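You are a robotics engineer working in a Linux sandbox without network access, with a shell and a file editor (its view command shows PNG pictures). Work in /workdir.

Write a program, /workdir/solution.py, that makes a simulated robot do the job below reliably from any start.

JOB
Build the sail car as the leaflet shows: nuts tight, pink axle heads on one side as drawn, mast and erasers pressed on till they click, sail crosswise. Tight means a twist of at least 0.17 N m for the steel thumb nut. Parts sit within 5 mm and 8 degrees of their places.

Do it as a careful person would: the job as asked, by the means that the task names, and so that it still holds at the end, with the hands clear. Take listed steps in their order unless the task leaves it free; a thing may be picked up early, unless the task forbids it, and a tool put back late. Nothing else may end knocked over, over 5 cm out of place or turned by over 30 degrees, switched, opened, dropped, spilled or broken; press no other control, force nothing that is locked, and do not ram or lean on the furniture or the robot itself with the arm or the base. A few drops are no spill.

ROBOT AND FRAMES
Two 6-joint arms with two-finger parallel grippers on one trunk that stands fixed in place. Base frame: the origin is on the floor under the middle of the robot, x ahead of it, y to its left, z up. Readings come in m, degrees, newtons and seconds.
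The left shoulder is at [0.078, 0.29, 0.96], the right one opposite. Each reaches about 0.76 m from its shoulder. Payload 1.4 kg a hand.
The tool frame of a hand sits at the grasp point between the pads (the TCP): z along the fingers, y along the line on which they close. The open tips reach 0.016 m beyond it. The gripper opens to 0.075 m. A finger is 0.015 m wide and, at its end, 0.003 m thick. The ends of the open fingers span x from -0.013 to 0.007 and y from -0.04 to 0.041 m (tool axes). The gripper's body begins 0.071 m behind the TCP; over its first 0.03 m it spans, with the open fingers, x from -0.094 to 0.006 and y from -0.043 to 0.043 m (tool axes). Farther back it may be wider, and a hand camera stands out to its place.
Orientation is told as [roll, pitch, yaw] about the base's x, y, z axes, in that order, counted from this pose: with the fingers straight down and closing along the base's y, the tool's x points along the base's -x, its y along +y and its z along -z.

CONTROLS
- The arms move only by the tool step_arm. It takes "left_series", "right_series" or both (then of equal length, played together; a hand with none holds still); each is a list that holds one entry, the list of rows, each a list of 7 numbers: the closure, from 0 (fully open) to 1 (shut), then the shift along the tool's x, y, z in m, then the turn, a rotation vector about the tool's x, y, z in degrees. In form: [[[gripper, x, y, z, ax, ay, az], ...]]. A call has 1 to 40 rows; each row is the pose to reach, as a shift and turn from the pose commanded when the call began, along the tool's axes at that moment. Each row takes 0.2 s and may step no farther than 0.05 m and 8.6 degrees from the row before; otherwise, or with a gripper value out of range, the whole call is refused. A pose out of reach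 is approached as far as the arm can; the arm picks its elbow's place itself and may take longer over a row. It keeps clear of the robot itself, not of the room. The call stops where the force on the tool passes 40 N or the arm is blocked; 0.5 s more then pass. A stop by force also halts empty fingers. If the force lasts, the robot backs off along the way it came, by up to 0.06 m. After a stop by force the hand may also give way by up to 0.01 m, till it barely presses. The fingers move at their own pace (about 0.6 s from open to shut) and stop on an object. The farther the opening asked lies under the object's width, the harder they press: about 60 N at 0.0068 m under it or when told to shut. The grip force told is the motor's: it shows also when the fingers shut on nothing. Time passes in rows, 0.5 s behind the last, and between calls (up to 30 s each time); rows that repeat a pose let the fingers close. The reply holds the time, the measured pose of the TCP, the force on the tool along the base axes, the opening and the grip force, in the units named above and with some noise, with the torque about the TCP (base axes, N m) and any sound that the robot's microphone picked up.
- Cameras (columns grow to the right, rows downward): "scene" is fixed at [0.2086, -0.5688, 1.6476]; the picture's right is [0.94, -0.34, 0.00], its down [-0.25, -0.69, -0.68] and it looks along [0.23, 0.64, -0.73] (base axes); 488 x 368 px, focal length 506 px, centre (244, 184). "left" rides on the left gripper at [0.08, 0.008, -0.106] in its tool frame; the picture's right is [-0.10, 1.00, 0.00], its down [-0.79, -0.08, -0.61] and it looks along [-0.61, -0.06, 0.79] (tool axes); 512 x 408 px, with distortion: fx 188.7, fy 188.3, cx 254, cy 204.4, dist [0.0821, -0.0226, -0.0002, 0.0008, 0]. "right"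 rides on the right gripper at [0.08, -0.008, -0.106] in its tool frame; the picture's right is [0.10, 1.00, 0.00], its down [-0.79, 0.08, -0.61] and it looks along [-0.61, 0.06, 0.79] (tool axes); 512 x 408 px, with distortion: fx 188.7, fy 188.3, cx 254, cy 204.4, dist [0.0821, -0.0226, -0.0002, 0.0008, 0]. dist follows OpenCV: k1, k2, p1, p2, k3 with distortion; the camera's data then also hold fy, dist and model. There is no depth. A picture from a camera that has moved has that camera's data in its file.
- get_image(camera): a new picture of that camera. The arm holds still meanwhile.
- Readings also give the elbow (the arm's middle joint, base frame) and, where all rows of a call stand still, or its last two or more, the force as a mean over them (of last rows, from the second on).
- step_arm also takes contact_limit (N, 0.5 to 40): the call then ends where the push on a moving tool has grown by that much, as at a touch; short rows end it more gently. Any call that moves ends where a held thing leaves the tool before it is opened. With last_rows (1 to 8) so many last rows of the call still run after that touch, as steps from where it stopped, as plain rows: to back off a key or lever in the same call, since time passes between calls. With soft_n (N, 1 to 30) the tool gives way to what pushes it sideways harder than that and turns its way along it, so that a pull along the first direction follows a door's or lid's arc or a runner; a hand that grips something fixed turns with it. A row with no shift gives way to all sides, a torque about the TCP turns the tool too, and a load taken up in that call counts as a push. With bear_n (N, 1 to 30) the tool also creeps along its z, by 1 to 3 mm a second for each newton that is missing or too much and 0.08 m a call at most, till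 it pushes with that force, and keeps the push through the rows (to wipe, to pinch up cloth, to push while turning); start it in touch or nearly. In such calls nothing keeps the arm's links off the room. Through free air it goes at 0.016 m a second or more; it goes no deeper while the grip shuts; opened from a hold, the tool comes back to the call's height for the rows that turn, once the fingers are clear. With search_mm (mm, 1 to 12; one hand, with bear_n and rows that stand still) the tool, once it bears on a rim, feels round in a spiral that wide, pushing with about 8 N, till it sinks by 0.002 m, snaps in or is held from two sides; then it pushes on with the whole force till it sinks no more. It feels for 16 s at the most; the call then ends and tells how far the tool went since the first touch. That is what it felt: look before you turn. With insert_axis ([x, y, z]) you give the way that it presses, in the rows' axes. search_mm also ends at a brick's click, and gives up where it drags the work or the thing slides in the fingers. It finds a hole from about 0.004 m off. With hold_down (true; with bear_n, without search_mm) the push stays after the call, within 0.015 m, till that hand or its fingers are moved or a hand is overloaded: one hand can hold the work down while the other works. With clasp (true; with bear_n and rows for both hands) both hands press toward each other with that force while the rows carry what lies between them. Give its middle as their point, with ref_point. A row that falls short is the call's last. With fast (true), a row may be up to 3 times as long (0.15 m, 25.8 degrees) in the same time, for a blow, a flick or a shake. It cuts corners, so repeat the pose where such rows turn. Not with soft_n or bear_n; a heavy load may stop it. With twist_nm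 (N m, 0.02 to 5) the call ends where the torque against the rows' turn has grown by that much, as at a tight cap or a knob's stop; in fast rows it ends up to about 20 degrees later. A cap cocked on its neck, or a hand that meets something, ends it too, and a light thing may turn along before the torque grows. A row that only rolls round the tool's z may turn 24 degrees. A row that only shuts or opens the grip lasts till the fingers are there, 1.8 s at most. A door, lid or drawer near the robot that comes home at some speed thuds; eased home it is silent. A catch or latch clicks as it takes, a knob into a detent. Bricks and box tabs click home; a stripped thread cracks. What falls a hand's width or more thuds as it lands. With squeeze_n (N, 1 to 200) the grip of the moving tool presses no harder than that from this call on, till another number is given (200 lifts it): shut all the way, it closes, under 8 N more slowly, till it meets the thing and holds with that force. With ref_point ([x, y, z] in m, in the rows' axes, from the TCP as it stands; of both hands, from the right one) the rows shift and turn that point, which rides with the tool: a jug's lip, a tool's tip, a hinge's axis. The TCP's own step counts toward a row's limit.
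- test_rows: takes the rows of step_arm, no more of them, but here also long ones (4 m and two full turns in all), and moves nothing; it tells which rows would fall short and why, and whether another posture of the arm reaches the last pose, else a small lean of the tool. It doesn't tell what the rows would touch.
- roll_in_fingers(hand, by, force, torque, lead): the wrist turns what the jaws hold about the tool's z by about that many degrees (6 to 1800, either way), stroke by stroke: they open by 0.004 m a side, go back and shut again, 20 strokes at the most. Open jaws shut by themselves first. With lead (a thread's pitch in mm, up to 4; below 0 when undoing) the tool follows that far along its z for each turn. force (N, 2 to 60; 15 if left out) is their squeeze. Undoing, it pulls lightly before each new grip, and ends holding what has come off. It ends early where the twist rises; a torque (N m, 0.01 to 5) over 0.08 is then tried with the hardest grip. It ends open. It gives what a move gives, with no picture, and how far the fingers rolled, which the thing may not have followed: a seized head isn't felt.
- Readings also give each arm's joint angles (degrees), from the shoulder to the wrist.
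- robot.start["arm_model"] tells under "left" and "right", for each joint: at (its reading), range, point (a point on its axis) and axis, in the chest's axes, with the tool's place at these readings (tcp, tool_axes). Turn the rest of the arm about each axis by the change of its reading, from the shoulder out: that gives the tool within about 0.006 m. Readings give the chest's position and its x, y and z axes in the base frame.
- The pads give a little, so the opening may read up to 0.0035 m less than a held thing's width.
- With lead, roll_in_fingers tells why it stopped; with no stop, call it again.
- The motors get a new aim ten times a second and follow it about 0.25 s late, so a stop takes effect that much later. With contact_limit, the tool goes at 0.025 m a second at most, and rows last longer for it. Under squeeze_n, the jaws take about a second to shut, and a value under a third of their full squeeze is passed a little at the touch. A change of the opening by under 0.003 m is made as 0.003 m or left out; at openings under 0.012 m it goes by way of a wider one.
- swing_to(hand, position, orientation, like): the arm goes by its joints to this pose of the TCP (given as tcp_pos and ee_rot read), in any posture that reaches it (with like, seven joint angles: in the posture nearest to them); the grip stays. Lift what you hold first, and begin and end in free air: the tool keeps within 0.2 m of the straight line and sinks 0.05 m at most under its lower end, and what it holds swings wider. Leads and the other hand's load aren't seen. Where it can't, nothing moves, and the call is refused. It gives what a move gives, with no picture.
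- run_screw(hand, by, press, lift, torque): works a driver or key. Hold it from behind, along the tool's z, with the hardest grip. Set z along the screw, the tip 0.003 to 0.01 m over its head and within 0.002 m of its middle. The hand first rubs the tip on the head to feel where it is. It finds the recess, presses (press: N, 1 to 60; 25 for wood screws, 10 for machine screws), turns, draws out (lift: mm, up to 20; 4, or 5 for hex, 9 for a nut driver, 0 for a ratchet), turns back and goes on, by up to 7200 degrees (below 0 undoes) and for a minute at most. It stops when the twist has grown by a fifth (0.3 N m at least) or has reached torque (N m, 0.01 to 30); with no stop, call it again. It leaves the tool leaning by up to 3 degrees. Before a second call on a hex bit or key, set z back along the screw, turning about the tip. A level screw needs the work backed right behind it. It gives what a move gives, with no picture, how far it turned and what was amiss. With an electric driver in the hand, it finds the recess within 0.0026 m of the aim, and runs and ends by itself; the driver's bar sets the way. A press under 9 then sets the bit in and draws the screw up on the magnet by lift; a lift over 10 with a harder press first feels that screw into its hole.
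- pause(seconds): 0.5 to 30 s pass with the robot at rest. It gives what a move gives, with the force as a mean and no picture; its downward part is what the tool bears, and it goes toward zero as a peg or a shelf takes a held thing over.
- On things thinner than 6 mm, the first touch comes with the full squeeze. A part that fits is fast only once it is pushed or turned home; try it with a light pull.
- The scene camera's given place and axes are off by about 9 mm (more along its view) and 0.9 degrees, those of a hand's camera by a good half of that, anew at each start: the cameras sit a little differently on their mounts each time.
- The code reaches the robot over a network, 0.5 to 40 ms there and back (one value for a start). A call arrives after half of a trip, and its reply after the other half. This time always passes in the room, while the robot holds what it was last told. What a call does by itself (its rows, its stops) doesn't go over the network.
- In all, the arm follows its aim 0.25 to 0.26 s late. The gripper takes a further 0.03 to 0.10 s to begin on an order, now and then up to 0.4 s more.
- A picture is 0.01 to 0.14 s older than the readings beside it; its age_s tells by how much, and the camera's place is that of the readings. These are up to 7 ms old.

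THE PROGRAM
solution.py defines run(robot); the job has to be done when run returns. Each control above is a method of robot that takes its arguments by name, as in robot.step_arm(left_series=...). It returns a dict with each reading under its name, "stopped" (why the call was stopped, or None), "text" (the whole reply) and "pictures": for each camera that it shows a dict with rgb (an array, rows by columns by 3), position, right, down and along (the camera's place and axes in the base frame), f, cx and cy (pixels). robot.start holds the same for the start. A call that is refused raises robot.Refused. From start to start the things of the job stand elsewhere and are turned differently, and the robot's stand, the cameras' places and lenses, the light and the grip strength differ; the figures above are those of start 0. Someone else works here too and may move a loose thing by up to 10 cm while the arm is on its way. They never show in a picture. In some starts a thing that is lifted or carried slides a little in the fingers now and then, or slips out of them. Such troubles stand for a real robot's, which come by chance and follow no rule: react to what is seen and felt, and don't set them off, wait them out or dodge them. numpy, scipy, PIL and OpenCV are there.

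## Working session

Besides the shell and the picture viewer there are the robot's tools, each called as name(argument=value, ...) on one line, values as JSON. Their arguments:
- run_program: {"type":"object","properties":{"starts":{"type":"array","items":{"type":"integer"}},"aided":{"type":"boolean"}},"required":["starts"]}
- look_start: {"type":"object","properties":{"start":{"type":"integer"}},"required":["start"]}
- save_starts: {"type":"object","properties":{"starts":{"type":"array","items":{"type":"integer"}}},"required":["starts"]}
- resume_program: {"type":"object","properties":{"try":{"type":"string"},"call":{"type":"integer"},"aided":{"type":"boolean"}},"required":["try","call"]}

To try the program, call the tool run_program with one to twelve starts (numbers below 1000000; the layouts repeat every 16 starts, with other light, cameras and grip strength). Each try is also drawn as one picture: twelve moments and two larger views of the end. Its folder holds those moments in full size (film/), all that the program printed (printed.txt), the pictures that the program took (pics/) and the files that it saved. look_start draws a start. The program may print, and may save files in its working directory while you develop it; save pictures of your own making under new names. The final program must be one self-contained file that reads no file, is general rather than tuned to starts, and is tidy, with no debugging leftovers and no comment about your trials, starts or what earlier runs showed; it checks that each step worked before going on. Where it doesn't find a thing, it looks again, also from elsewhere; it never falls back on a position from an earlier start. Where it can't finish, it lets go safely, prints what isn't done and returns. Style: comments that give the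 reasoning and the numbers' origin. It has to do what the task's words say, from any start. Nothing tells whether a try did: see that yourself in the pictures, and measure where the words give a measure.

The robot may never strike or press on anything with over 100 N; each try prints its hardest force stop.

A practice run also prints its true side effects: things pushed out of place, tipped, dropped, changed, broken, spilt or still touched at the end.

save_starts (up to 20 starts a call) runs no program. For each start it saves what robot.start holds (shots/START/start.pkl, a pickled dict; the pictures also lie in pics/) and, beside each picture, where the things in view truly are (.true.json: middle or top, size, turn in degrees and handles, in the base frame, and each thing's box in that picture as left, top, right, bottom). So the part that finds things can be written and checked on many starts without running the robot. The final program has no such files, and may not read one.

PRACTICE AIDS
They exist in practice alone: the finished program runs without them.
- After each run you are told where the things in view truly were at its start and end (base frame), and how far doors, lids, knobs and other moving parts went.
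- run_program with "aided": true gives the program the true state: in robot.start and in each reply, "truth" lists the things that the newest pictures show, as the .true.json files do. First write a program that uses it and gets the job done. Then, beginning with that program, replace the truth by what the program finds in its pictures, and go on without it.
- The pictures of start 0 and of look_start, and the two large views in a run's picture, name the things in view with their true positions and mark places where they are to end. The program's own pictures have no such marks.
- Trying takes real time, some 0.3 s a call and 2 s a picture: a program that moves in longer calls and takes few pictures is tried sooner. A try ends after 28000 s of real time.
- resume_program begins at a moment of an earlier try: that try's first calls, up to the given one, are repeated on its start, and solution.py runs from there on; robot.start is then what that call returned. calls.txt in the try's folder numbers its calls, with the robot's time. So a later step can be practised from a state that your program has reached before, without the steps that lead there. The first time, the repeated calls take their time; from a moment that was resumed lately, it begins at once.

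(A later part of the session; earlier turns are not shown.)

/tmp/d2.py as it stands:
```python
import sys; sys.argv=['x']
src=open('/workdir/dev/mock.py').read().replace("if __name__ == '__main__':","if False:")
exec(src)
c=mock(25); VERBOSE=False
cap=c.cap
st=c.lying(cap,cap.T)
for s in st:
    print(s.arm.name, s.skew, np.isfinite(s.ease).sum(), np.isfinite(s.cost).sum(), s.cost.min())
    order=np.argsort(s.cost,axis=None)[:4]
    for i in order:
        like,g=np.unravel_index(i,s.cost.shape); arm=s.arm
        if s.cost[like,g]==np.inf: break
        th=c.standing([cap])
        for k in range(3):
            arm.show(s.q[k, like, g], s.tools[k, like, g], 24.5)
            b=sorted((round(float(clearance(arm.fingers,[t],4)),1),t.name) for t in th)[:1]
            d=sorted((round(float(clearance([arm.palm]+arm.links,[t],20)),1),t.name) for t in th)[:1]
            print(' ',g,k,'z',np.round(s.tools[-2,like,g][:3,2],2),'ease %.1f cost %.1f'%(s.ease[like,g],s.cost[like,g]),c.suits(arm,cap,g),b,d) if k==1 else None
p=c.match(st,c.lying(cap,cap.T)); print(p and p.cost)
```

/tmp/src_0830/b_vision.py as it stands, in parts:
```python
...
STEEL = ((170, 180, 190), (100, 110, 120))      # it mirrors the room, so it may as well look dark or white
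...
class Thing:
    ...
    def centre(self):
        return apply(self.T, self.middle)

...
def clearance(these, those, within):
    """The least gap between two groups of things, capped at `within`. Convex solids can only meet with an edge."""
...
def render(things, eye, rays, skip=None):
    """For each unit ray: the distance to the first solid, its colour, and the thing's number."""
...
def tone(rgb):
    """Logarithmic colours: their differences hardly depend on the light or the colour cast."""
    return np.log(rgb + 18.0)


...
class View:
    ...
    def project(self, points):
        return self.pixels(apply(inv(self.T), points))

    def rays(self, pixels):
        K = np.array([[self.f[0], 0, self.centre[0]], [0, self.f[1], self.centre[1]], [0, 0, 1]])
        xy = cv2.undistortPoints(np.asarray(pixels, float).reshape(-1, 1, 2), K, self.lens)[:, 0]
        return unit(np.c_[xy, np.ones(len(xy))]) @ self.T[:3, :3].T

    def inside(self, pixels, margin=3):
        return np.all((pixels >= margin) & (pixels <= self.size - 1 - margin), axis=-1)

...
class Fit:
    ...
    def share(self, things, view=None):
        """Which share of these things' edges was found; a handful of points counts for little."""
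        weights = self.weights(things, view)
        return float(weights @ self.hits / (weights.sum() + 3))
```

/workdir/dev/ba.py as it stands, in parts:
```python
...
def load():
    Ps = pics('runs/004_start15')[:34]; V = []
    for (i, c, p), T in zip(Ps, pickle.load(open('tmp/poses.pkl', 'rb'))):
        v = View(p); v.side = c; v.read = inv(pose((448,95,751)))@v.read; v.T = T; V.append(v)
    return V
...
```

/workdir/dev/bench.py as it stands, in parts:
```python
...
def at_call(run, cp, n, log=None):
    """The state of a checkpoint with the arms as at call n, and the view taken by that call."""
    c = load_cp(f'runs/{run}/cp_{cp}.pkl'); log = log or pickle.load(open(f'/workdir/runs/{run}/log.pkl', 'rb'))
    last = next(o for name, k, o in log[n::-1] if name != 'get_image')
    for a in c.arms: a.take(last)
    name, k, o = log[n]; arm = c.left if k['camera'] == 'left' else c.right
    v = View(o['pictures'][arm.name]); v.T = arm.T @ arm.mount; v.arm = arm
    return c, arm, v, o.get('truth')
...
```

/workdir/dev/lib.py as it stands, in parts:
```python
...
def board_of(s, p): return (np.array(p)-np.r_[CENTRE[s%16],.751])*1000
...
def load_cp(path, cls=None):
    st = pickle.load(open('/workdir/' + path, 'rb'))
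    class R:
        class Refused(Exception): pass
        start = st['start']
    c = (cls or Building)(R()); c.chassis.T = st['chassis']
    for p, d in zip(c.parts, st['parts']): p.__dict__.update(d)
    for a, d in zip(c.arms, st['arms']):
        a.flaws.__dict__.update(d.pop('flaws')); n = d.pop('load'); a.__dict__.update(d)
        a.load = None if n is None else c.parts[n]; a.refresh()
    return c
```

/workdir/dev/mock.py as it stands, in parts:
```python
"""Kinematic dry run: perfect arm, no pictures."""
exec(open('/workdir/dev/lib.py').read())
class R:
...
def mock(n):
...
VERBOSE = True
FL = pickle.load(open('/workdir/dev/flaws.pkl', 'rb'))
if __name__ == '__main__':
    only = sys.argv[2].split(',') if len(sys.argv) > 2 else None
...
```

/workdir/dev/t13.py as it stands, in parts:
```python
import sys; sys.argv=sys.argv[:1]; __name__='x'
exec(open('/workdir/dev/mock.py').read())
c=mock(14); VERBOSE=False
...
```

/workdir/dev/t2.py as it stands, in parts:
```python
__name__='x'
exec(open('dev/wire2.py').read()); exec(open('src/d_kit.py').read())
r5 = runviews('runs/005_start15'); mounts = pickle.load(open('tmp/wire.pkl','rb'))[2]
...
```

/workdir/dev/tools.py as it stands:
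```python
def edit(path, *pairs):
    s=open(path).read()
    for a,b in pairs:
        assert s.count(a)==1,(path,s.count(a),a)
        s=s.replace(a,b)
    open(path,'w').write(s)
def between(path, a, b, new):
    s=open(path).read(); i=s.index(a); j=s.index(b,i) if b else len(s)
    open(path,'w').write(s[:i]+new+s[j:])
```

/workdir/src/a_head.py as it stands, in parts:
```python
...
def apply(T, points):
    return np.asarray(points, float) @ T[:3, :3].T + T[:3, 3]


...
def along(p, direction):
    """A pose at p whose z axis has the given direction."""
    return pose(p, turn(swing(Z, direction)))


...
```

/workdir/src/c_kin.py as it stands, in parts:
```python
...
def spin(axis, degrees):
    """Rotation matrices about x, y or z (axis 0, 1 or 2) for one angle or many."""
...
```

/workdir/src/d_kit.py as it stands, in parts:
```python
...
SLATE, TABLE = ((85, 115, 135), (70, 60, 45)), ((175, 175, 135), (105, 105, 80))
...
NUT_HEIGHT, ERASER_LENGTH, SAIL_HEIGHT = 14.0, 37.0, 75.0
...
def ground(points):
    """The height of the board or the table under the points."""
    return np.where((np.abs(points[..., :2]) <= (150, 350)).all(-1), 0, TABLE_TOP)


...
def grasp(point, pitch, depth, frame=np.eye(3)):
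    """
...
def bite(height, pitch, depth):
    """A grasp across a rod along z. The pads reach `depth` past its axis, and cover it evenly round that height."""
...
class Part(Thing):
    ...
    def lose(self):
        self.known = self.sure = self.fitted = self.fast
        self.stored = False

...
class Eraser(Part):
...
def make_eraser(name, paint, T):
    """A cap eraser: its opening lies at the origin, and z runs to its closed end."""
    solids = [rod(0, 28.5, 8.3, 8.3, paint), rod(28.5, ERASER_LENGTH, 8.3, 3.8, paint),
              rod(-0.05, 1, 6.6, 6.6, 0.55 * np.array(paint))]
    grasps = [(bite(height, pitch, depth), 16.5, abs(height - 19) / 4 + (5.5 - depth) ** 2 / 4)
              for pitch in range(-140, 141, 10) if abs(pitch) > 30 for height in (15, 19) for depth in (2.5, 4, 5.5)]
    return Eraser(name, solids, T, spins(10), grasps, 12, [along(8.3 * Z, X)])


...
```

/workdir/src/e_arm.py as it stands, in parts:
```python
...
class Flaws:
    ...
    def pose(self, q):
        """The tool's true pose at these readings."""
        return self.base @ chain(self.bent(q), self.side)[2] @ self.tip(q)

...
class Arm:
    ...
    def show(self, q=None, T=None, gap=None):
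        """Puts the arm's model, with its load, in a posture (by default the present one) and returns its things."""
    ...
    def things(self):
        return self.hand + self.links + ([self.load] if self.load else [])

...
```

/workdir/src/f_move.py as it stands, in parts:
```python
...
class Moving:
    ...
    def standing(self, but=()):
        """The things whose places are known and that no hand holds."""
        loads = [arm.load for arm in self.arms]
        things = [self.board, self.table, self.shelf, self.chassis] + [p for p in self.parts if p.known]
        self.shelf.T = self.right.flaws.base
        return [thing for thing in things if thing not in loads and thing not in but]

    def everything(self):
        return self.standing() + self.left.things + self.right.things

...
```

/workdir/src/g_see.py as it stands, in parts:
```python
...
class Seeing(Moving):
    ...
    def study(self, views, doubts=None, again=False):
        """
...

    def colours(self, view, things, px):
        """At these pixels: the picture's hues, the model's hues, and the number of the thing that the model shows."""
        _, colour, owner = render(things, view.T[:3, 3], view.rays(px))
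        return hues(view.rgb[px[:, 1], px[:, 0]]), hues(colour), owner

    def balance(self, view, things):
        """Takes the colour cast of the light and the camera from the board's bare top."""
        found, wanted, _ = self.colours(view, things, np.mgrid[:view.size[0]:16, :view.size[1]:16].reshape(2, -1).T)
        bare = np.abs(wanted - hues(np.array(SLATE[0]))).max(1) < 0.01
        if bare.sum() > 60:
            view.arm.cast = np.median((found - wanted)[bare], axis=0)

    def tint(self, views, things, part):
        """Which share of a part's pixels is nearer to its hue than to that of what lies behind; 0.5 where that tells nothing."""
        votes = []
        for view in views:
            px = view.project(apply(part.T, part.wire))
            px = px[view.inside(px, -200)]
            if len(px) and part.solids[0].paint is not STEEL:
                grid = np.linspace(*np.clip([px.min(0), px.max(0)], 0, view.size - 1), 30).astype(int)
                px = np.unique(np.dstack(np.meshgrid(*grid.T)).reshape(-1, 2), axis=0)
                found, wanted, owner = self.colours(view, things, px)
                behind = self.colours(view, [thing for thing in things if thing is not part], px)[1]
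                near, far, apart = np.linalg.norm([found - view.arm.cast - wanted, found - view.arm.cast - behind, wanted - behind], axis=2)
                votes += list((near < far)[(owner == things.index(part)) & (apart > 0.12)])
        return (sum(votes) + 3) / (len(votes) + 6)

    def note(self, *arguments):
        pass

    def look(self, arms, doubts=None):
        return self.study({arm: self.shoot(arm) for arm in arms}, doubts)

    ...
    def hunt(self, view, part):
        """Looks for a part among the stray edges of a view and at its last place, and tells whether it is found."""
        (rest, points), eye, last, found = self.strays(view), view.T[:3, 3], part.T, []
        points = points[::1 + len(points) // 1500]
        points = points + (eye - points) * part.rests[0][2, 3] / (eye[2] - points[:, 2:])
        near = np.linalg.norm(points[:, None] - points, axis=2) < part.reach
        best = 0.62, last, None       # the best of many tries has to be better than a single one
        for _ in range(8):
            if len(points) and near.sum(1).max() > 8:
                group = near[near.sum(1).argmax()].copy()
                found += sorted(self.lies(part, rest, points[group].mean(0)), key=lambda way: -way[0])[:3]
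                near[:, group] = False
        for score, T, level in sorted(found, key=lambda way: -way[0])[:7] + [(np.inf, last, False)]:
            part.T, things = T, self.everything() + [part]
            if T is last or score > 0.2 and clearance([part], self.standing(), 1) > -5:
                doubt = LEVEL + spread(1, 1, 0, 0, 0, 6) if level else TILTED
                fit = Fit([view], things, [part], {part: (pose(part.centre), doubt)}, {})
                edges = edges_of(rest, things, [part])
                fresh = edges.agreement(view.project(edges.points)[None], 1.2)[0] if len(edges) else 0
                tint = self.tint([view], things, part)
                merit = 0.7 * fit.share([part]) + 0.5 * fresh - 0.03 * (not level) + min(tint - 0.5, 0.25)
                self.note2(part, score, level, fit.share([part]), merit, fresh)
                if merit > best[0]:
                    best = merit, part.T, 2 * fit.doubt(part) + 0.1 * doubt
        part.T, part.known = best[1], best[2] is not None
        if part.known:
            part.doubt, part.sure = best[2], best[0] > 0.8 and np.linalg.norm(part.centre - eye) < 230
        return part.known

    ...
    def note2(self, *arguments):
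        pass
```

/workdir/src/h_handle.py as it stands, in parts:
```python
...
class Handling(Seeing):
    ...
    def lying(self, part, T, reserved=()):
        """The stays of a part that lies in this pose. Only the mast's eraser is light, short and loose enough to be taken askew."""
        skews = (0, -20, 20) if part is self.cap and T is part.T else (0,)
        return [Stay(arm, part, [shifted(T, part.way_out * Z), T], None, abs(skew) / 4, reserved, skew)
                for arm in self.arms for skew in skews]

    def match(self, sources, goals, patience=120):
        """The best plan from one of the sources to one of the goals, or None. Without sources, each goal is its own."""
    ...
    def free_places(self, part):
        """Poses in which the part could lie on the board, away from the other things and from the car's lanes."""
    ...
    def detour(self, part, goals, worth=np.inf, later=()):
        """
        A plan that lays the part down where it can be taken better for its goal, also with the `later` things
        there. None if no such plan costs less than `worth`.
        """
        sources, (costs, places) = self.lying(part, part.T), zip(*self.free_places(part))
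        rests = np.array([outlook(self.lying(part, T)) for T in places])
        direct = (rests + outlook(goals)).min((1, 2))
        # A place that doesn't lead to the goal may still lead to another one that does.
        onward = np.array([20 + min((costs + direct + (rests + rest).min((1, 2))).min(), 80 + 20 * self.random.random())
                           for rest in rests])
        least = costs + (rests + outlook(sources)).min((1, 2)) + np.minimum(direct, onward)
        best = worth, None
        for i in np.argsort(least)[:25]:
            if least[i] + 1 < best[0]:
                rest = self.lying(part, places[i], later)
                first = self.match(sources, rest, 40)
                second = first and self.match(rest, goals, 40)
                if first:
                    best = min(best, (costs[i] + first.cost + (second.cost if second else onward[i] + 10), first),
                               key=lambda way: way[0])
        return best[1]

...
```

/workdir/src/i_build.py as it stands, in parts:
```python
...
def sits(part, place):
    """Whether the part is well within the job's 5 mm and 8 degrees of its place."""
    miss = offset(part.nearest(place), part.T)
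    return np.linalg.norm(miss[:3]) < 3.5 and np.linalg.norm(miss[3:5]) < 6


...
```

```bash
cd /workdir && python - <<'E'
exec(open('dev/tools.py').read())
edit('src/d_kit.py',("""    grasps = [(bite(height, pitch, depth), 16.5, abs(height - 19) / 4 + (5.5 - depth) ** 2 / 4)
              for pitch in range(-140, 141, 10) if abs(pitch) > 30 for height in (15, 19) for depth in (2.5, 4, 5.5)]""",
"""    # At the far edge a hand has to lean by 45 degrees: less is out of reach, and more puts its camera on the board.
    grasps = [(bite(height, s * pitch, depth), 16.5, abs(height - 19) / 4 + (5.5 - depth) ** 2 / 4) for s in (-1, 1)
              for pitch in (*range(40, 141, 10), 45, 135) for height in (15, 19) for depth in (2.5, 4, 5.5)]"""))
E
timeout 300 python /tmp/d2.py | grep -A4 "^right 20\|^right 0"| cut -c1-150; timeout 400 python dev/mock.py "[25, 9, 41, 57, 73]" "room,mast eraser" | sed 's/  */ /g' | cut -c1-180
```

```text
right 0 497 9 2.554747509804323
  69 1 z [ 0.73 -0.11 -0.68] ease 0.9 cost 2.6 True [(1.6, 'board')] [(-8.7, 'chassis')]
  3 1 z [ 0.77 -0.15 -0.62] ease 0.4 cost 2.7 True [(1.6, 'board')] [(-8.3, 'chassis')]
  66 1 z [ 0.73 -0.11 -0.68] ease 1.1 cost 2.7 True [(1.6, 'board')] [(-8.7, 'chassis')]
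  0 1 z [ 0.77 -0.15 -0.62] ease 0.5 cost 2.7 True [(1.6, 'board')] [(-8.4, 'board')]
--
right 20 343 15 5.157158126601258
  3 1 z [ 0.77  0.01 -0.64] ease 5.2 cost 5.2 True [(4.0, 'axle')] [(1.0, 'board')]
  0 1 z [ 0.77  0.01 -0.64] ease 5.2 cost 5.2 True [(4.0, 'axle')] [(1.3, 'board')]
  69 1 z [ 0.71  0.02 -0.7 ] ease 6.0 cost 6.0 True [(4.0, 'axle')] [(2.5, 'board')]
  4 1 z [ 0.77  0.01 -0.64] ease 5.2 cost 6.1 True [(2.5, 'board')] [(0.8, 'board')]
LAYOUT 25 9 (0.498, 0.045)
 making room cpu 5.5 sim 0
 FAIL the mast eraser no way to take the mast eraser to its place
 the mast eraser cpu 3.8 sim 0
total cpu 22 sim 527
LAYOUT 9 9 (0.498, 0.045)
 mast eraser right cost 13.3 src z[ 0.62 -0.19 -0.76] dst z[ 0.62 0.21 -0.75] at [ 16. -91. 8.] q[ 33. 41. 106. -8. 100. -4.] g [14. 0. 24.]
 making room cpu 5.4 sim 19
 mast eraser left cost 8.9 src z[ 0.51 0.12 -0.85] dst z[ 0.81 0.3 -0.5 ] at [103. -0. 152.] q[ 36. 47. 67. 22. 136. 37.] g [-12. 0. 20.]
 press mm/N 8.4 False N 22.7 False
 the mast eraser cpu 1.0 sim 27
total cpu 40 sim 569
LAYOUT 41 9 (0.498, 0.045)
 making room cpu 5.3 sim 0
 FAIL the mast eraser no way to take the mast eraser to its place
 the mast eraser cpu 3.7 sim 0
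total cpu 62 sim 526
LAYOUT 57 9 (0.498, 0.045)
 making room cpu 5.4 sim 0
 FAIL the mast eraser no way to take the mast eraser to its place
 the mast eraser cpu 4.0 sim 0
total cpu 85 sim 523
LAYOUT 73 9 (0.498, 0.045)
 mast eraser right cost 16.4 src z[ 0.62 -0.19 -0.76] dst z[ 0.44 0.49 -0.75] at [ 19. -94. 8.] q[ 26. 41. 106. -4. 78. -31.] g [14. 0. 24.]
 making room cpu 6.9 sim 20
 mast eraser left cost 16.1 src z[ 0.3 -0.17 -0.94] dst z[ 0.34 -0.94 -0. ] at [103. -0. 152.] q[ 9. 50. 94. -55. 26. -1.] g [-13. 0. 19.]
 press mm/N 7.9 False N 24.2 False
 the mast eraser cpu 1.8 sim 25
total cpu 106 sim 573
```

```bash
cd /workdir && python - <<'E'
exec(open('dev/tools.py').read())
edit('src/d_kit.py',("""    return Eraser(name, solids""","""    # Where no hand gets across it, it is taken by its ends and laid down otherwise.
    grasps += [(grasp(ERASER_LENGTH / 2 * Z, pitch, 4, spin(0, -90)), ERASER_LENGTH, 8) for pitch in range(-45, 46, 5)]
    return Eraser(name, solids"""))
E
cat > /tmp/d4.py <<'E'
import sys; L=eval(sys.argv[1]); sys.argv=['x']
src=open('/workdir/dev/mock.py').read().replace("if __name__ == '__main__':","if False:")
exec(src)
rng=np.random.default_rng(0)
for n in L:
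    c=mock(n); cap=c.cap; c.deck.T=pose((0,0,36))
    for i,nut in enumerate(c.nuts): nut.T=pose((56*i-28,0,47))
    p0=cap.centre.copy(); res=[]
    while len(res)<25:
        a=rng.uniform(0,6.28); d=np.array([np.cos(a),np.sin(a),0]); b=rng.uniform(0,6.28)
        p=p0+rng.uniform(0,80)*np.array([np.cos(b),np.sin(b),0])*(len(res)>5); p[2]=ground(p)+8.3
        if p[0]>165: continue
        cap.T=along(p-18.5*d,d)
        if clearance([cap],c.standing([cap,c.board,c.table]),5)<5 or clearance([cap],[c.board],1)<-0.3: continue
        st=c.lying(cap,cap.T)
        ok=[c.match(None,[s for s in st if skew or not s.skew]) for skew in (0,1)]
        res.append([bool(o) for o in ok])
        if not all(ok): print('   ',n,np.round(p),round(np.degrees(a)),res[-1])
    print(n,np.mean(res,0))
E
(timeout 550 python /tmp/d4.py "[25,41,20]" > /tmp/m1.txt 2>&1 & timeout 550 python /tmp/d4.py "[16,29,30,28]" > /tmp/m2.txt 2>&1; wait); cat /tmp/m1.txt /tmp/m2.txt
```

```text
    25 [145. -67.   8.] 336 [False, True]
    25 [122. -78.   8.] 129 [False, True]
    25 [148. -70.   8.] 86 [False, True]
    25 [147. -60.   8.] 146 [False, True]
    25 [ 139. -124.    8.] 149 [False, True]
    25 [146. -67.   8.] 334 [False, True]
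    25 [164. -77.  -3.] 289 [False, False]
25 [0.72 0.96]
    41 [145. -67.   8.] 124 [False, True]
    41 [145. -67.   8.] 320 [False, True]
    41 [145. -67.   8.] 104 [False, False]
    41 [148. -69.   8.] 146 [False, False]
    41 [118. -69.   8.] 317 [False, True]
    41 [131. -74.   8.] 33 [False, True]
    41 [150. -72.   8.] 152 [False, True]
41 [0.72 0.92]
20 [1. 1.]
16 [1. 1.]
    29 [163. -27.  -3.] 289 [False, False]
    29 [163. -27.  -3.] 273 [False, False]
    29 [163. -27.  -3.] 104 [False, False]
    29 [163. -27.  -3.] 111 [False, False]
    29 [163. -27.  -3.] 241 [False, False]
    29 [163. -27.  -3.] 261 [False, False]
    29 [136. -87.   8.] 336 [False, True]
    29 [146.  -7.   8.] 243 [False, False]
    29 [164. -26.  -3.] 92 [False, False]
    29 [162. -78.  -3.] 84 [False, False]
    29 [164. -36.  -3.] 242 [False, False]
29 [0.56 0.6 ]
    30 [-104.   29.    8.] 55 [False, False]
30 [0.96 0.96]
    28 [  99. -135.    8.] 272 [False, True]
    28 [  88. -163.    8.] 216 [False, True]
    28 [ 134. -117.    8.] 54 [False, False]
    28 [  98. -155.    8.] 72 [False, False]
28 [0.84 0.92]
```

```bash
cd /workdir && (timeout 400 python dev/mock.py "[25, 41, 57]" "room" | sed 's/  */ /g' | cut -c1-150 > /tmp/m1.txt &) ; cat > /tmp/b1.py <<'E'
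exec(open('/workdir/dev/bench.py').read())
import os
def n2(self, part, score, level, share, merit, fresh): M.append((round(merit,2), round(share,2), round(fresh,2), np.round(part.centre)))
Seeing.note2=n2
for run,n,name in (('020_start36',236,'hub'),('020_start32',254,'axle'),('020_start34',220,'sail')):
    cps=sorted((pickle.load(open(f,'rb'))['call'],os.path.basename(f)[3:-4]) for f in glob.glob(f'runs/{run}/cp_*.pkl'))
    cp=[k for call,k in cps if call<=n][-1]
    log=pickle.load(open(f'runs/{run}/log.pkl','rb'))
    while log[n][0]!='get_image': n-=1
    c,arm,v,tr=at_call(run,cp,n,log)
    t0=time.process_time()
    print(run,cp,n,arm.name,c.study({arm:v})[arm].round(2),'cast',arm.cast, 'cpu %.1f'%(time.process_time()-t0))
    th=c.everything()
    print('  tints',[(p.name[:4],round(c.tint([v],th,p),2)) for p in c.parts if p in th])
    if name=='hub':
        for part in c.hubs:
            M=[]; p0=part.centre.copy(); part.lose(); print('  hunt',np.round(p0),c.hunt(v,part),np.round(part.centre),sorted(M,key=lambda m:-m[0])[:3], 'cpu %.1f'%(time.process_time()-t0))
        print([np.round(board_of(36,t['centre'])) for t in tr if 'hub' in t['name']])
E
timeout 300 python /tmp/b1.py 2>&1 | sed 's/np.float64//g; s/array//g'; sleep 45; cat /tmp/m1.txt
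```

```text
Traceback (most recent call last):
  File "/tmp/b1.py", line 12, in <module>
    print(run,cp,n,arm.name,c.study({arm:v})[arm].round(2),'cast',arm.cast, 'cpu %.1f'%(time.process_time()-t0))
                            ^^^^^^^^^^^^^^^^^^^^^^^^^^^
AttributeError: 'float' object has no attribute 'round'
```

```bash
cd /workdir && sed -i 's/c.study({arm:v})\[arm\].round(2)/round(c.study({arm:v})[arm],2)/' /tmp/b1.py; timeout 300 python /tmp/b1.py 2>&1 | sed 's/np.float64//g; s/array//g'; sleep 20; cat /tmp/m1.txt
```

```text
020_start36 10 236 right 0.77 cast [ 0.06  0.02 -0.08] cpu 0.2
  tints [('deck', 0.5), ('nut', 0.5), ('nut', 0.5), ('whee', 0.5), ('whee', 0.5), ('whee', 0.5), ('whee', 0.5), ('axle', 0.5), ('axle', 0.5), ('hub ', 0.5), ('hub ', (1.0)), ('mast', 0.5), ('sail', (0.97)), ('mast', 0.5)]
Traceback (most recent call last):
  File "/tmp/b1.py", line 17, in <module>
    M=[]; p0=part.centre.copy(); part.lose(); print('  hunt',np.round(p0),c.hunt(v,part),np.round(part.centre),sorted(M,key=lambda m:-m[0])[:3], 'cpu %.1f'%(time.process_time()-t0))
                                                                          ~~~~~~^^^^^^^^
  File "/workdir/src/g_see.py", line 251, in hunt
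    found += sorted(self.lies(part, rest, points[group].mean(0)), key=lambda way: -way[0])[:3]
                    ~~~~~~~~~^^^^^^^^^^^^^^^^^^^^^^^^^^^^^^^^^^^
  File "/workdir/src/g_see.py", line 233, in lies
    edges = edges_of(view, [self.board, self.table, self.chassis, part] + [self.deck] * self.deck.fitted,
                                                                          ~~~~~~~~~~~~^~~~~~~~~~~~~~~~~~
TypeError: can't multiply sequence by non-int of type 'numpy.bool'
LAYOUT 25 9 (0.498, 0.045)
 making room cpu 5.6 sim 0
 FAIL the mast eraser no way to take the mast eraser to its place
total cpu 22 sim 527
LAYOUT 41 9 (0.498, 0.045)
 making room cpu 5.1 sim 0
 FAIL the mast eraser no way to take the mast eraser to its place
total cpu 43 sim 526
LAYOUT 57 9 (0.498, 0.045)
 making room cpu 5.3 sim 0
 FAIL the mast eraser no way to take the mast eraser to its place
total cpu 65 sim 523
```

```bash
cd /workdir && python - <<'E'
exec(open('dev/tools.py').read())
edit('src/i_build.py',("return np.linalg.norm(miss[:3]) < 3.5 and np.linalg.norm(miss[3:5]) < 6","return bool(np.linalg.norm(miss[:3]) < 3.5 and np.linalg.norm(miss[3:5]) < 6)"))
edit('src/h_handle.py',("""        sources, (costs, places) = self.lying(part, part.T), zip(*self.free_places(part))
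""","""        sources, (costs, places) = self.lying(part, part.T), zip(*self.free_places(part))
        if not self.match(None, sources, 400):
            return None
"""))
E
cat > /tmp/d2.py <<'E'
import sys; sys.argv=['x']
src=open('/workdir/dev/mock.py').read().replace("if __name__ == '__main__':","if False:")
exec(src)
for n in (25,41,57):
  c=mock(n); VERBOSE=False
  cap=c.cap; c.deck.T=pose((0,0,36))
  for i,nut in enumerate(c.nuts): nut.T=pose((56*i-28,0,47))
  for s in c.lying(cap,cap.T):
    arm=s.arm; th=c.standing([cap]); res=[]
    for like,g in np.argwhere(np.isfinite(s.cost)):
        arm.show(s.q[1, like, g], s.tools[1, like, g], s.openings[g])
        b=min((round(float(clearance(arm.fingers,[t],4)),1),t.name) for t in th)
        d=min((round(float(clearance([arm.palm]+arm.links,[t],20)),1),t.name) for t in th)
        res.append((d,b,g,np.round(s.tools[1,like,g][:3,2],2).tolist(),round(float(s.cost[like,g]),1)))
    print(n,arm.name,s.skew,len(res),max(res) if res else '')
E
timeout 300 python /tmp/d2.py | sed 's/np.int64//'; timeout 300 python /tmp/b1.py 2>&1 | sed 's/np.float64//g; s/array//g'
```

```text
25 left 0 45 ((-7.4, 'chassis'), (-1.1, 'chassis'), (1), [0.59, -0.55, -0.59], 2.7)
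25 left -20 17 ((-7.5, 'chassis'), (3.4, 'board'), (4), [0.44, -0.64, -0.62], 8.4)
25 left 20 15 ((-10.2, 'chassis'), (1.2, 'board'), (66), [0.69, -0.22, -0.69], 9.0)
25 right 0 9 ((-8.1, 'chassis'), (4.0, 'axle'), (3), [0.73, -0.25, -0.64], 3.4)
25 right -20 0 
25 right 20 15 ((6.8, 'board'), (2.1, 'board'), (10), [0.65, 0.04, -0.76], 8.9)
41 left 0 45 ((-7.4, 'chassis'), (-1.1, 'chassis'), (1), [0.59, -0.55, -0.59], 2.7)
41 left -20 17 ((-7.5, 'chassis'), (3.4, 'board'), (4), [0.44, -0.64, -0.62], 8.4)
41 left 20 15 ((-10.2, 'chassis'), (1.2, 'board'), (66), [0.69, -0.22, -0.69], 9.0)
41 right 0 6 ((-8.4, 'deck'), (1.6, 'board'), (6), [0.67, -0.07, -0.74], 4.1)
41 right -20 0 
41 right 20 14 ((2.6, 'board'), (3.6, 'board'), (66), [0.71, 0.02, -0.7], 6.4)
57 left 0 45 ((-7.4, 'chassis'), (-1.1, 'chassis'), (1), [0.59, -0.55, -0.59], 2.8)
57 left -20 17 ((-7.5, 'chassis'), (3.4, 'board'), (4), [0.44, -0.64, -0.62], 8.5)
57 left 20 15 ((-10.2, 'chassis'), (1.2, 'board'), (66), [0.69, -0.22, -0.69], 9.1)
57 right 0 7 ((-8.1, 'chassis'), (4.0, 'axle'), (3), [0.73, -0.25, -0.64], 3.5)
57 right -20 0 
57 right 20 14 ((2.6, 'board'), (3.6, 'board'), (66), [0.71, 0.02, -0.7], 6.3)
020_start36 10 236 right 0.77 cast [ 0.06  0.02 -0.08] cpu 0.1
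  tints [('deck', 0.5), ('nut', 0.5), ('nut', 0.5), ('whee', 0.5), ('whee', 0.5), ('whee', 0.5), ('whee', 0.5), ('axle', 0.5), ('axle', 0.5), ('hub ', 0.5), ('hub ', (1.0)), ('mast', 0.5), ('sail', (0.97)), ('mast', 0.5)]
Traceback (most recent call last):
  File "/tmp/b1.py", line 17, in <module>
    M=[]; p0=part.centre.copy(); part.lose(); print('  hunt',np.round(p0),c.hunt(v,part),np.round(part.centre),sorted(M,key=lambda m:-m[0])[:3], 'cpu %.1f'%(time.process_time()-t0))
                                                                          ~~~~~~^^^^^^^^
  File "/workdir/src/g_see.py", line 251, in hunt
    found += sorted(self.lies(part, rest, points[group].mean(0)), key=lambda way: -way[0])[:3]
                    ~~~~~~~~~^^^^^^^^^^^^^^^^^^^^^^^^^^^^^^^^^^^
  File "/workdir/src/g_see.py", line 233, in lies
    edges = edges_of(view, [self.board, self.table, self.chassis, part] + [self.deck] * self.deck.fitted,
                                                                          ~~~~~~~~~~~~^~~~~~~~~~~~~~~~~~
TypeError: can't multiply sequence by non-int of type 'numpy.bool'
```

```bash
cd /workdir && python - <<'E'
exec(open('dev/tools.py').read())
edit('src/h_handle.py',("skews = (0, -20, 20)","skews = (0, -26, 26)"),("abs(skew) / 4, reserved","abs(skew) / 5, reserved"))
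edit('dev/lib.py',("for p, d in zip(c.parts, st['parts']): p.__dict__.update(d)","for p, d in zip(c.parts, st['parts']): p.__dict__.update(d); p.fitted = bool(p.fitted)"))
E
(timeout 400 python dev/mock.py "[25, 41, 57, 73]" "room" | sed 's/  */ /g' | cut -c1-150 > /tmp/m1.txt &) ; timeout 300 python /tmp/b1.py 2>&1 | sed 's/np.float64//g; s/array//g'; sleep 75; cat /tmp/m1.txt
```

```text
020_start36 10 236 right 0.77 cast [ 0.06  0.02 -0.08] cpu 0.1
  tints [('deck', 0.5), ('nut', 0.5), ('nut', 0.5), ('whee', 0.5), ('whee', 0.5), ('whee', 0.5), ('whee', 0.5), ('axle', 0.5), ('axle', 0.5), ('hub ', 0.5), ('hub ', (1.0)), ('mast', 0.5), ('sail', (0.97)), ('mast', 0.5)]
  hunt [  50. -190.    8.] True [ -31. -404.   -3.] [((0.87), 0.41, (0.67), ([ -31., -404.,   -3.])), ((0.85), 0.38, (0.67), ([ 101., -474.,   -3.])), ((0.76), 0.5, (0.81), ([  77., -433.,   -3.]))] cpu 1.7
  hunt [  50. -270.    8.] True [  50. -270.    8.] [((0.9), 0.92, (0.06), ([  50., -270.,    8.])), ((0.85), 0.38, (0.67), ([ 101., -474.,   -3.])), ((0.76), 0.5, (0.81), ([  77., -433.,   -3.]))] cpu 3.1
[([  50., -190.,    8.]), ([  50., -270.,    8.])]
020_start32 10 254 left 0.85 cast [ 0.05  0.02 -0.07] cpu 0.2
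  tints [('deck', (0.97)), ('nut', 0.5), ('nut', 0.5), ('whee', (0.61)), ('whee', (0.75)), ('whee', (0.69)), ('whee', (0.62)), ('axle', (0.71)), ('axle', (0.69)), ('hub ', 0.5), ('hub ', 0.5), ('mast', 0.5), ('sail', 0.5), ('mast', (0.91))]
020_start34 13 220 right 0.8 cast [0. 0. 0.] cpu 0.1
  tints [('deck', (0.75)), ('nut', 0.5), ('nut', 0.5), ('whee', (0.79)), ('whee', (0.71)), ('whee', 0.5), ('whee', 0.5), ('axle', (0.55)), ('axle', (0.08)), ('hub ', 0.5), ('hub ', 0.5), ('mast', (0.27)), ('sail', 0.5), ('mast', 0.5)]
LAYOUT 25 9 (0.498, 0.045)
 mast eraser right cost 10.9 src z[ 0.68 -0.22 -0.7 ] dst z[ 0.61 0.35 -0.71] at [ 16. -91. 8.] q[ 29. 40. 112. -18. 89. 1.] g [12. 0. 25.]
 making room cpu 3.6 sim 19
total cpu 17 sim 577
LAYOUT 41 9 (0.498, 0.045)
 mast eraser right cost 11.0 src z[ 0.68 -0.22 -0.7 ] dst z[ 0.61 0.35 -0.71] at [ 16. -91. 8.] q[ 30. 41. 111. -19. 92. 1.] g [12. 0. 25.]
 making room cpu 3.6 sim 19
total cpu 34 sim 576
LAYOUT 57 9 (0.498, 0.045)
 mast eraser right cost 10.9 src z[ 0.68 -0.22 -0.7 ] dst z[ 0.61 0.35 -0.71] at [ 16. -91. 8.] q[ 29. 40. 111. -18. 89. 4.] g [12. 0. 25.]
 making room cpu 3.6 sim 19
total cpu 50 sim 574
LAYOUT 73 9 (0.498, 0.045)
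 mast eraser right cost 10.8 src z[ 0.68 -0.22 -0.7 ] dst z[ 0.61 0.35 -0.71] at [ 16. -91. 8.] q[ 30. 40. 112. -16. 92. 2.] g [12. 0. 25.]
 making room cpu 3.7 sim 19
total cpu 67 sim 572
```

```bash
cd /workdir && cat > /tmp/b2.py <<'E'
exec(open('/workdir/dev/bench.py').read())
ims=[]
for run,cp,n in (('020_start36',10,236),('020_start34',13,220)):
    log=pickle.load(open(f'runs/{run}/log.pkl','rb'))
    c,arm,v,tr=at_call(run,cp,n,log)
    c.study({arm:v})
    px=np.dstack(np.meshgrid(np.arange(0,512,2),np.arange(0,408,2))).reshape(-1,2)
    col=render(c.everything(),v.T[:3,3],v.rays(px))[1].reshape(204,256,3)
    ims.append(np.hstack([v.rgb, cv2.resize(col.astype(np.float32),(512,408))]).clip(0,255).astype(np.uint8))
cv2.imwrite('/tmp/v.png',np.vstack(ims)[...,::-1])
E
timeout 200 python /tmp/b2.py; grep -n "def tone" -A8 src/b_vision.py
```

```text
218:def tone(rgb):
219-    """Logarithmic colours: their differences hardly depend on the light or the colour cast."""
220-    return np.log(rgb + 18.0)
221-
222-
223-def weigh(step):
224-    """Shadows change brightness, not hue: so brightness counts less in a colour step."""
225-    return step - 0.55 * step.mean(-1, keepdims=True)
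226-
```

View /tmp/v.png

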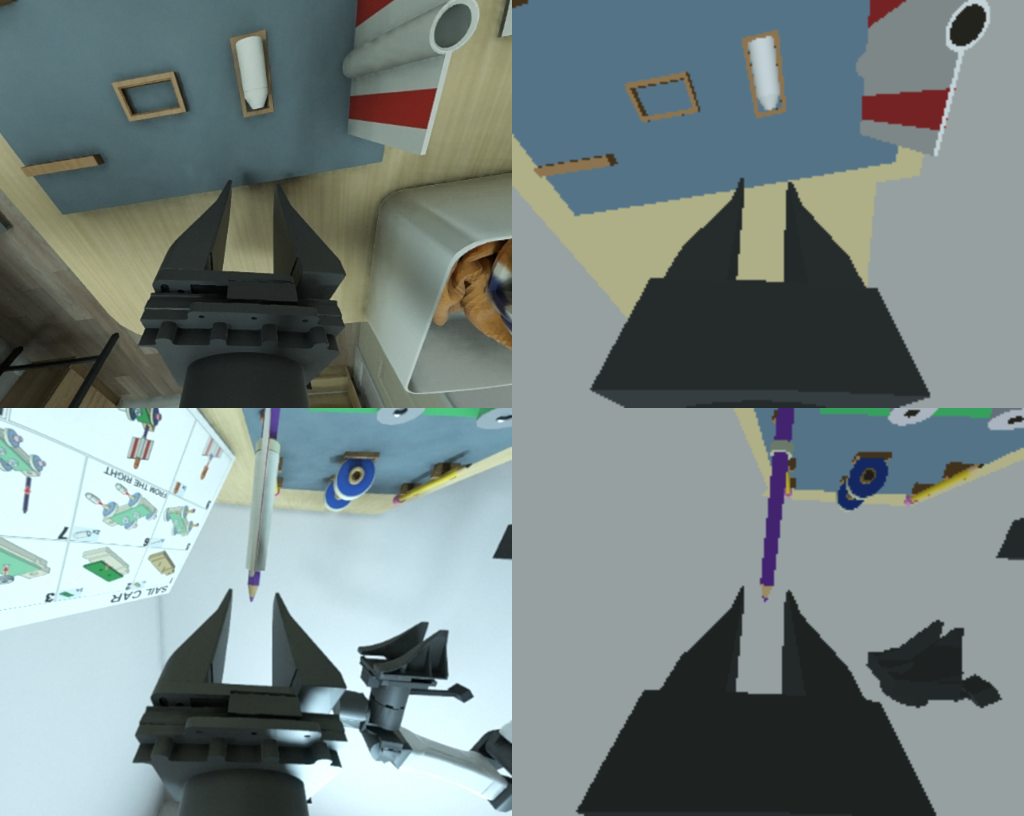

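```bash
cd /workdir && python - <<'E'
exec(open('dev/tools.py').read())
between('src/g_see.py','    def colours(self, view, things, px):','    def note(self','''    def colours(self, view, things, px):
        """At these pixels: the picture's tones, the model's tones, and the number of the thing that the model shows."""
        _, colour, owner = render(things, view.T[:3, 3], view.rays(px))
        return tone(view.rgb[px[:, 1], px[:, 0]]), tone(colour), owner

    def balance(self, view, things):
        """Takes the brightness and the colour cast of the light and the camera from the board's bare top."""
        found, wanted, _ = self.colours(view, things, np.mgrid[:view.size[0]:16, :view.size[1]:16].reshape(2, -1).T)
        bare = np.abs(wanted - tone(np.array(SLATE[0]))).max(1) < 0.01
        if bare.sum() > 30:
            view.arm.cast = np.median((found - wanted)[bare], axis=0)

    def tint(self, views, things, part):
        """
        Which share of a part's pixels is nearer to its hue than to that of what lies behind, and not darker
        than a shadow could make it. 0.5 where that tells nothing.
        """
        votes = []
        for view in views:
            px = view.project(apply(part.T, part.wire))
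            px = px[view.inside(px, -200)]
            if len(px) and part.solids[0].paint is not STEEL:
                grid = np.linspace(*np.clip([px.min(0), px.max(0)], 0, view.size - 1), 30).astype(int)
                px = np.unique(np.dstack(np.meshgrid(*grid.T)).reshape(-1, 2), axis=0)
                found, wanted, owner = self.colours(view, things, px)
                behind = self.colours(view, [thing for thing in things if thing is not part], px)[1]
                steps = np.array([found - view.arm.cast - wanted, found - view.arm.cast - behind, wanted - behind])
                near, far, apart = np.linalg.norm(steps - steps.mean(2, keepdims=True), axis=2)
                votes += list(((near < far) & (steps[0].mean(1) > -0.8))[(owner == things.index(part)) & (apart > 0.12)])
        return (sum(votes) + 3) / (len(votes) + 6)

''')
edit('src/g_see.py',("""                tint = self.tint([view], things, part)
                merit = 0.7 * fit.share([part]) + 0.5 * fresh - 0.03 * (not level) + min(tint - 0.5, 0.25)
                self.note2(part, score, level, fit.share([part]), merit, fresh)
""","""                share, far_off = fit.share([part]), (np.abs(part.centre[:2]) > (200, 390)).any()
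                merit = 0.7 * share + 0.5 * min(fresh, share + 0.1) + min(self.tint([view], things, part) - 0.5, 0.1)
                merit -= 0.03 * (not level) + 0.1 * far_off
                self.note2(part, score, level, share, merit, fresh)
"""))
E
timeout 300 python /tmp/b1.py 2>&1 | sed 's/np.float64//g; s/array//g' | cut -c1-260; ./mk.sh dev/full.py && echo ok
```

```text
020_start36 10 236 right 0.77 cast [-0.05 -0.09 -0.19] cpu 0.1
  tints [('deck', 0.5), ('nut', 0.5), ('nut', 0.5), ('whee', 0.5), ('whee', 0.5), ('whee', 0.5), ('whee', 0.5), ('axle', 0.5), ('axle', 0.5), ('hub ', 0.5), ('hub ', (1.0)), ('mast', 0.5), ('sail', (0.97)), ('mast', 0.5)]
  hunt [  50. -190.    8.] False [  50. -190.    8.] [((0.55), 0.5, (0.81), ([  77., -433.,   -3.])), ((0.54), 0.41, (0.67), ([ -31., -404.,   -3.])), ((0.51), 0.38, (0.67), ([ 101., -474.,   -3.]))] cpu 1.8
  hunt [  50. -270.    8.] True [  50. -270.    8.] [((0.75), 0.92, (0.06), ([  50., -270.,    8.])), ((0.55), 0.5, (0.81), ([  77., -433.,   -3.])), ((0.54), 0.41, (0.67), ([ -31., -404.,   -3.]))] cpu 3.2
[([  50., -190.,    8.]), ([  50., -270.,    8.])]
020_start32 10 254 left 0.85 cast [ 0.03 -0.01 -0.1 ] cpu 0.2
  tints [('deck', (0.97)), ('nut', 0.5), ('nut', 0.5), ('whee', (0.59)), ('whee', (0.75)), ('whee', (0.7)), ('whee', (0.62)), ('axle', (0.68)), ('axle', (0.68)), ('hub ', 0.5), ('hub ', 0.5), ('mast', 0.5), ('sail', 0.5), ('mast', (0.89))]
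020_start34 13 220 right 0.8 cast [0.22 0.23 0.18] cpu 0.1
  tints [('deck', (0.72)), ('nut', 0.5), ('nut', 0.5), ('whee', (0.8)), ('whee', (0.73)), ('whee', 0.5), ('whee', 0.5), ('axle', (0.49)), ('axle', (0.11)), ('hub ', 0.5), ('hub ', 0.5), ('mast', (0.28)), ('sail', 0.5), ('mast', 0.5)]
ok
```

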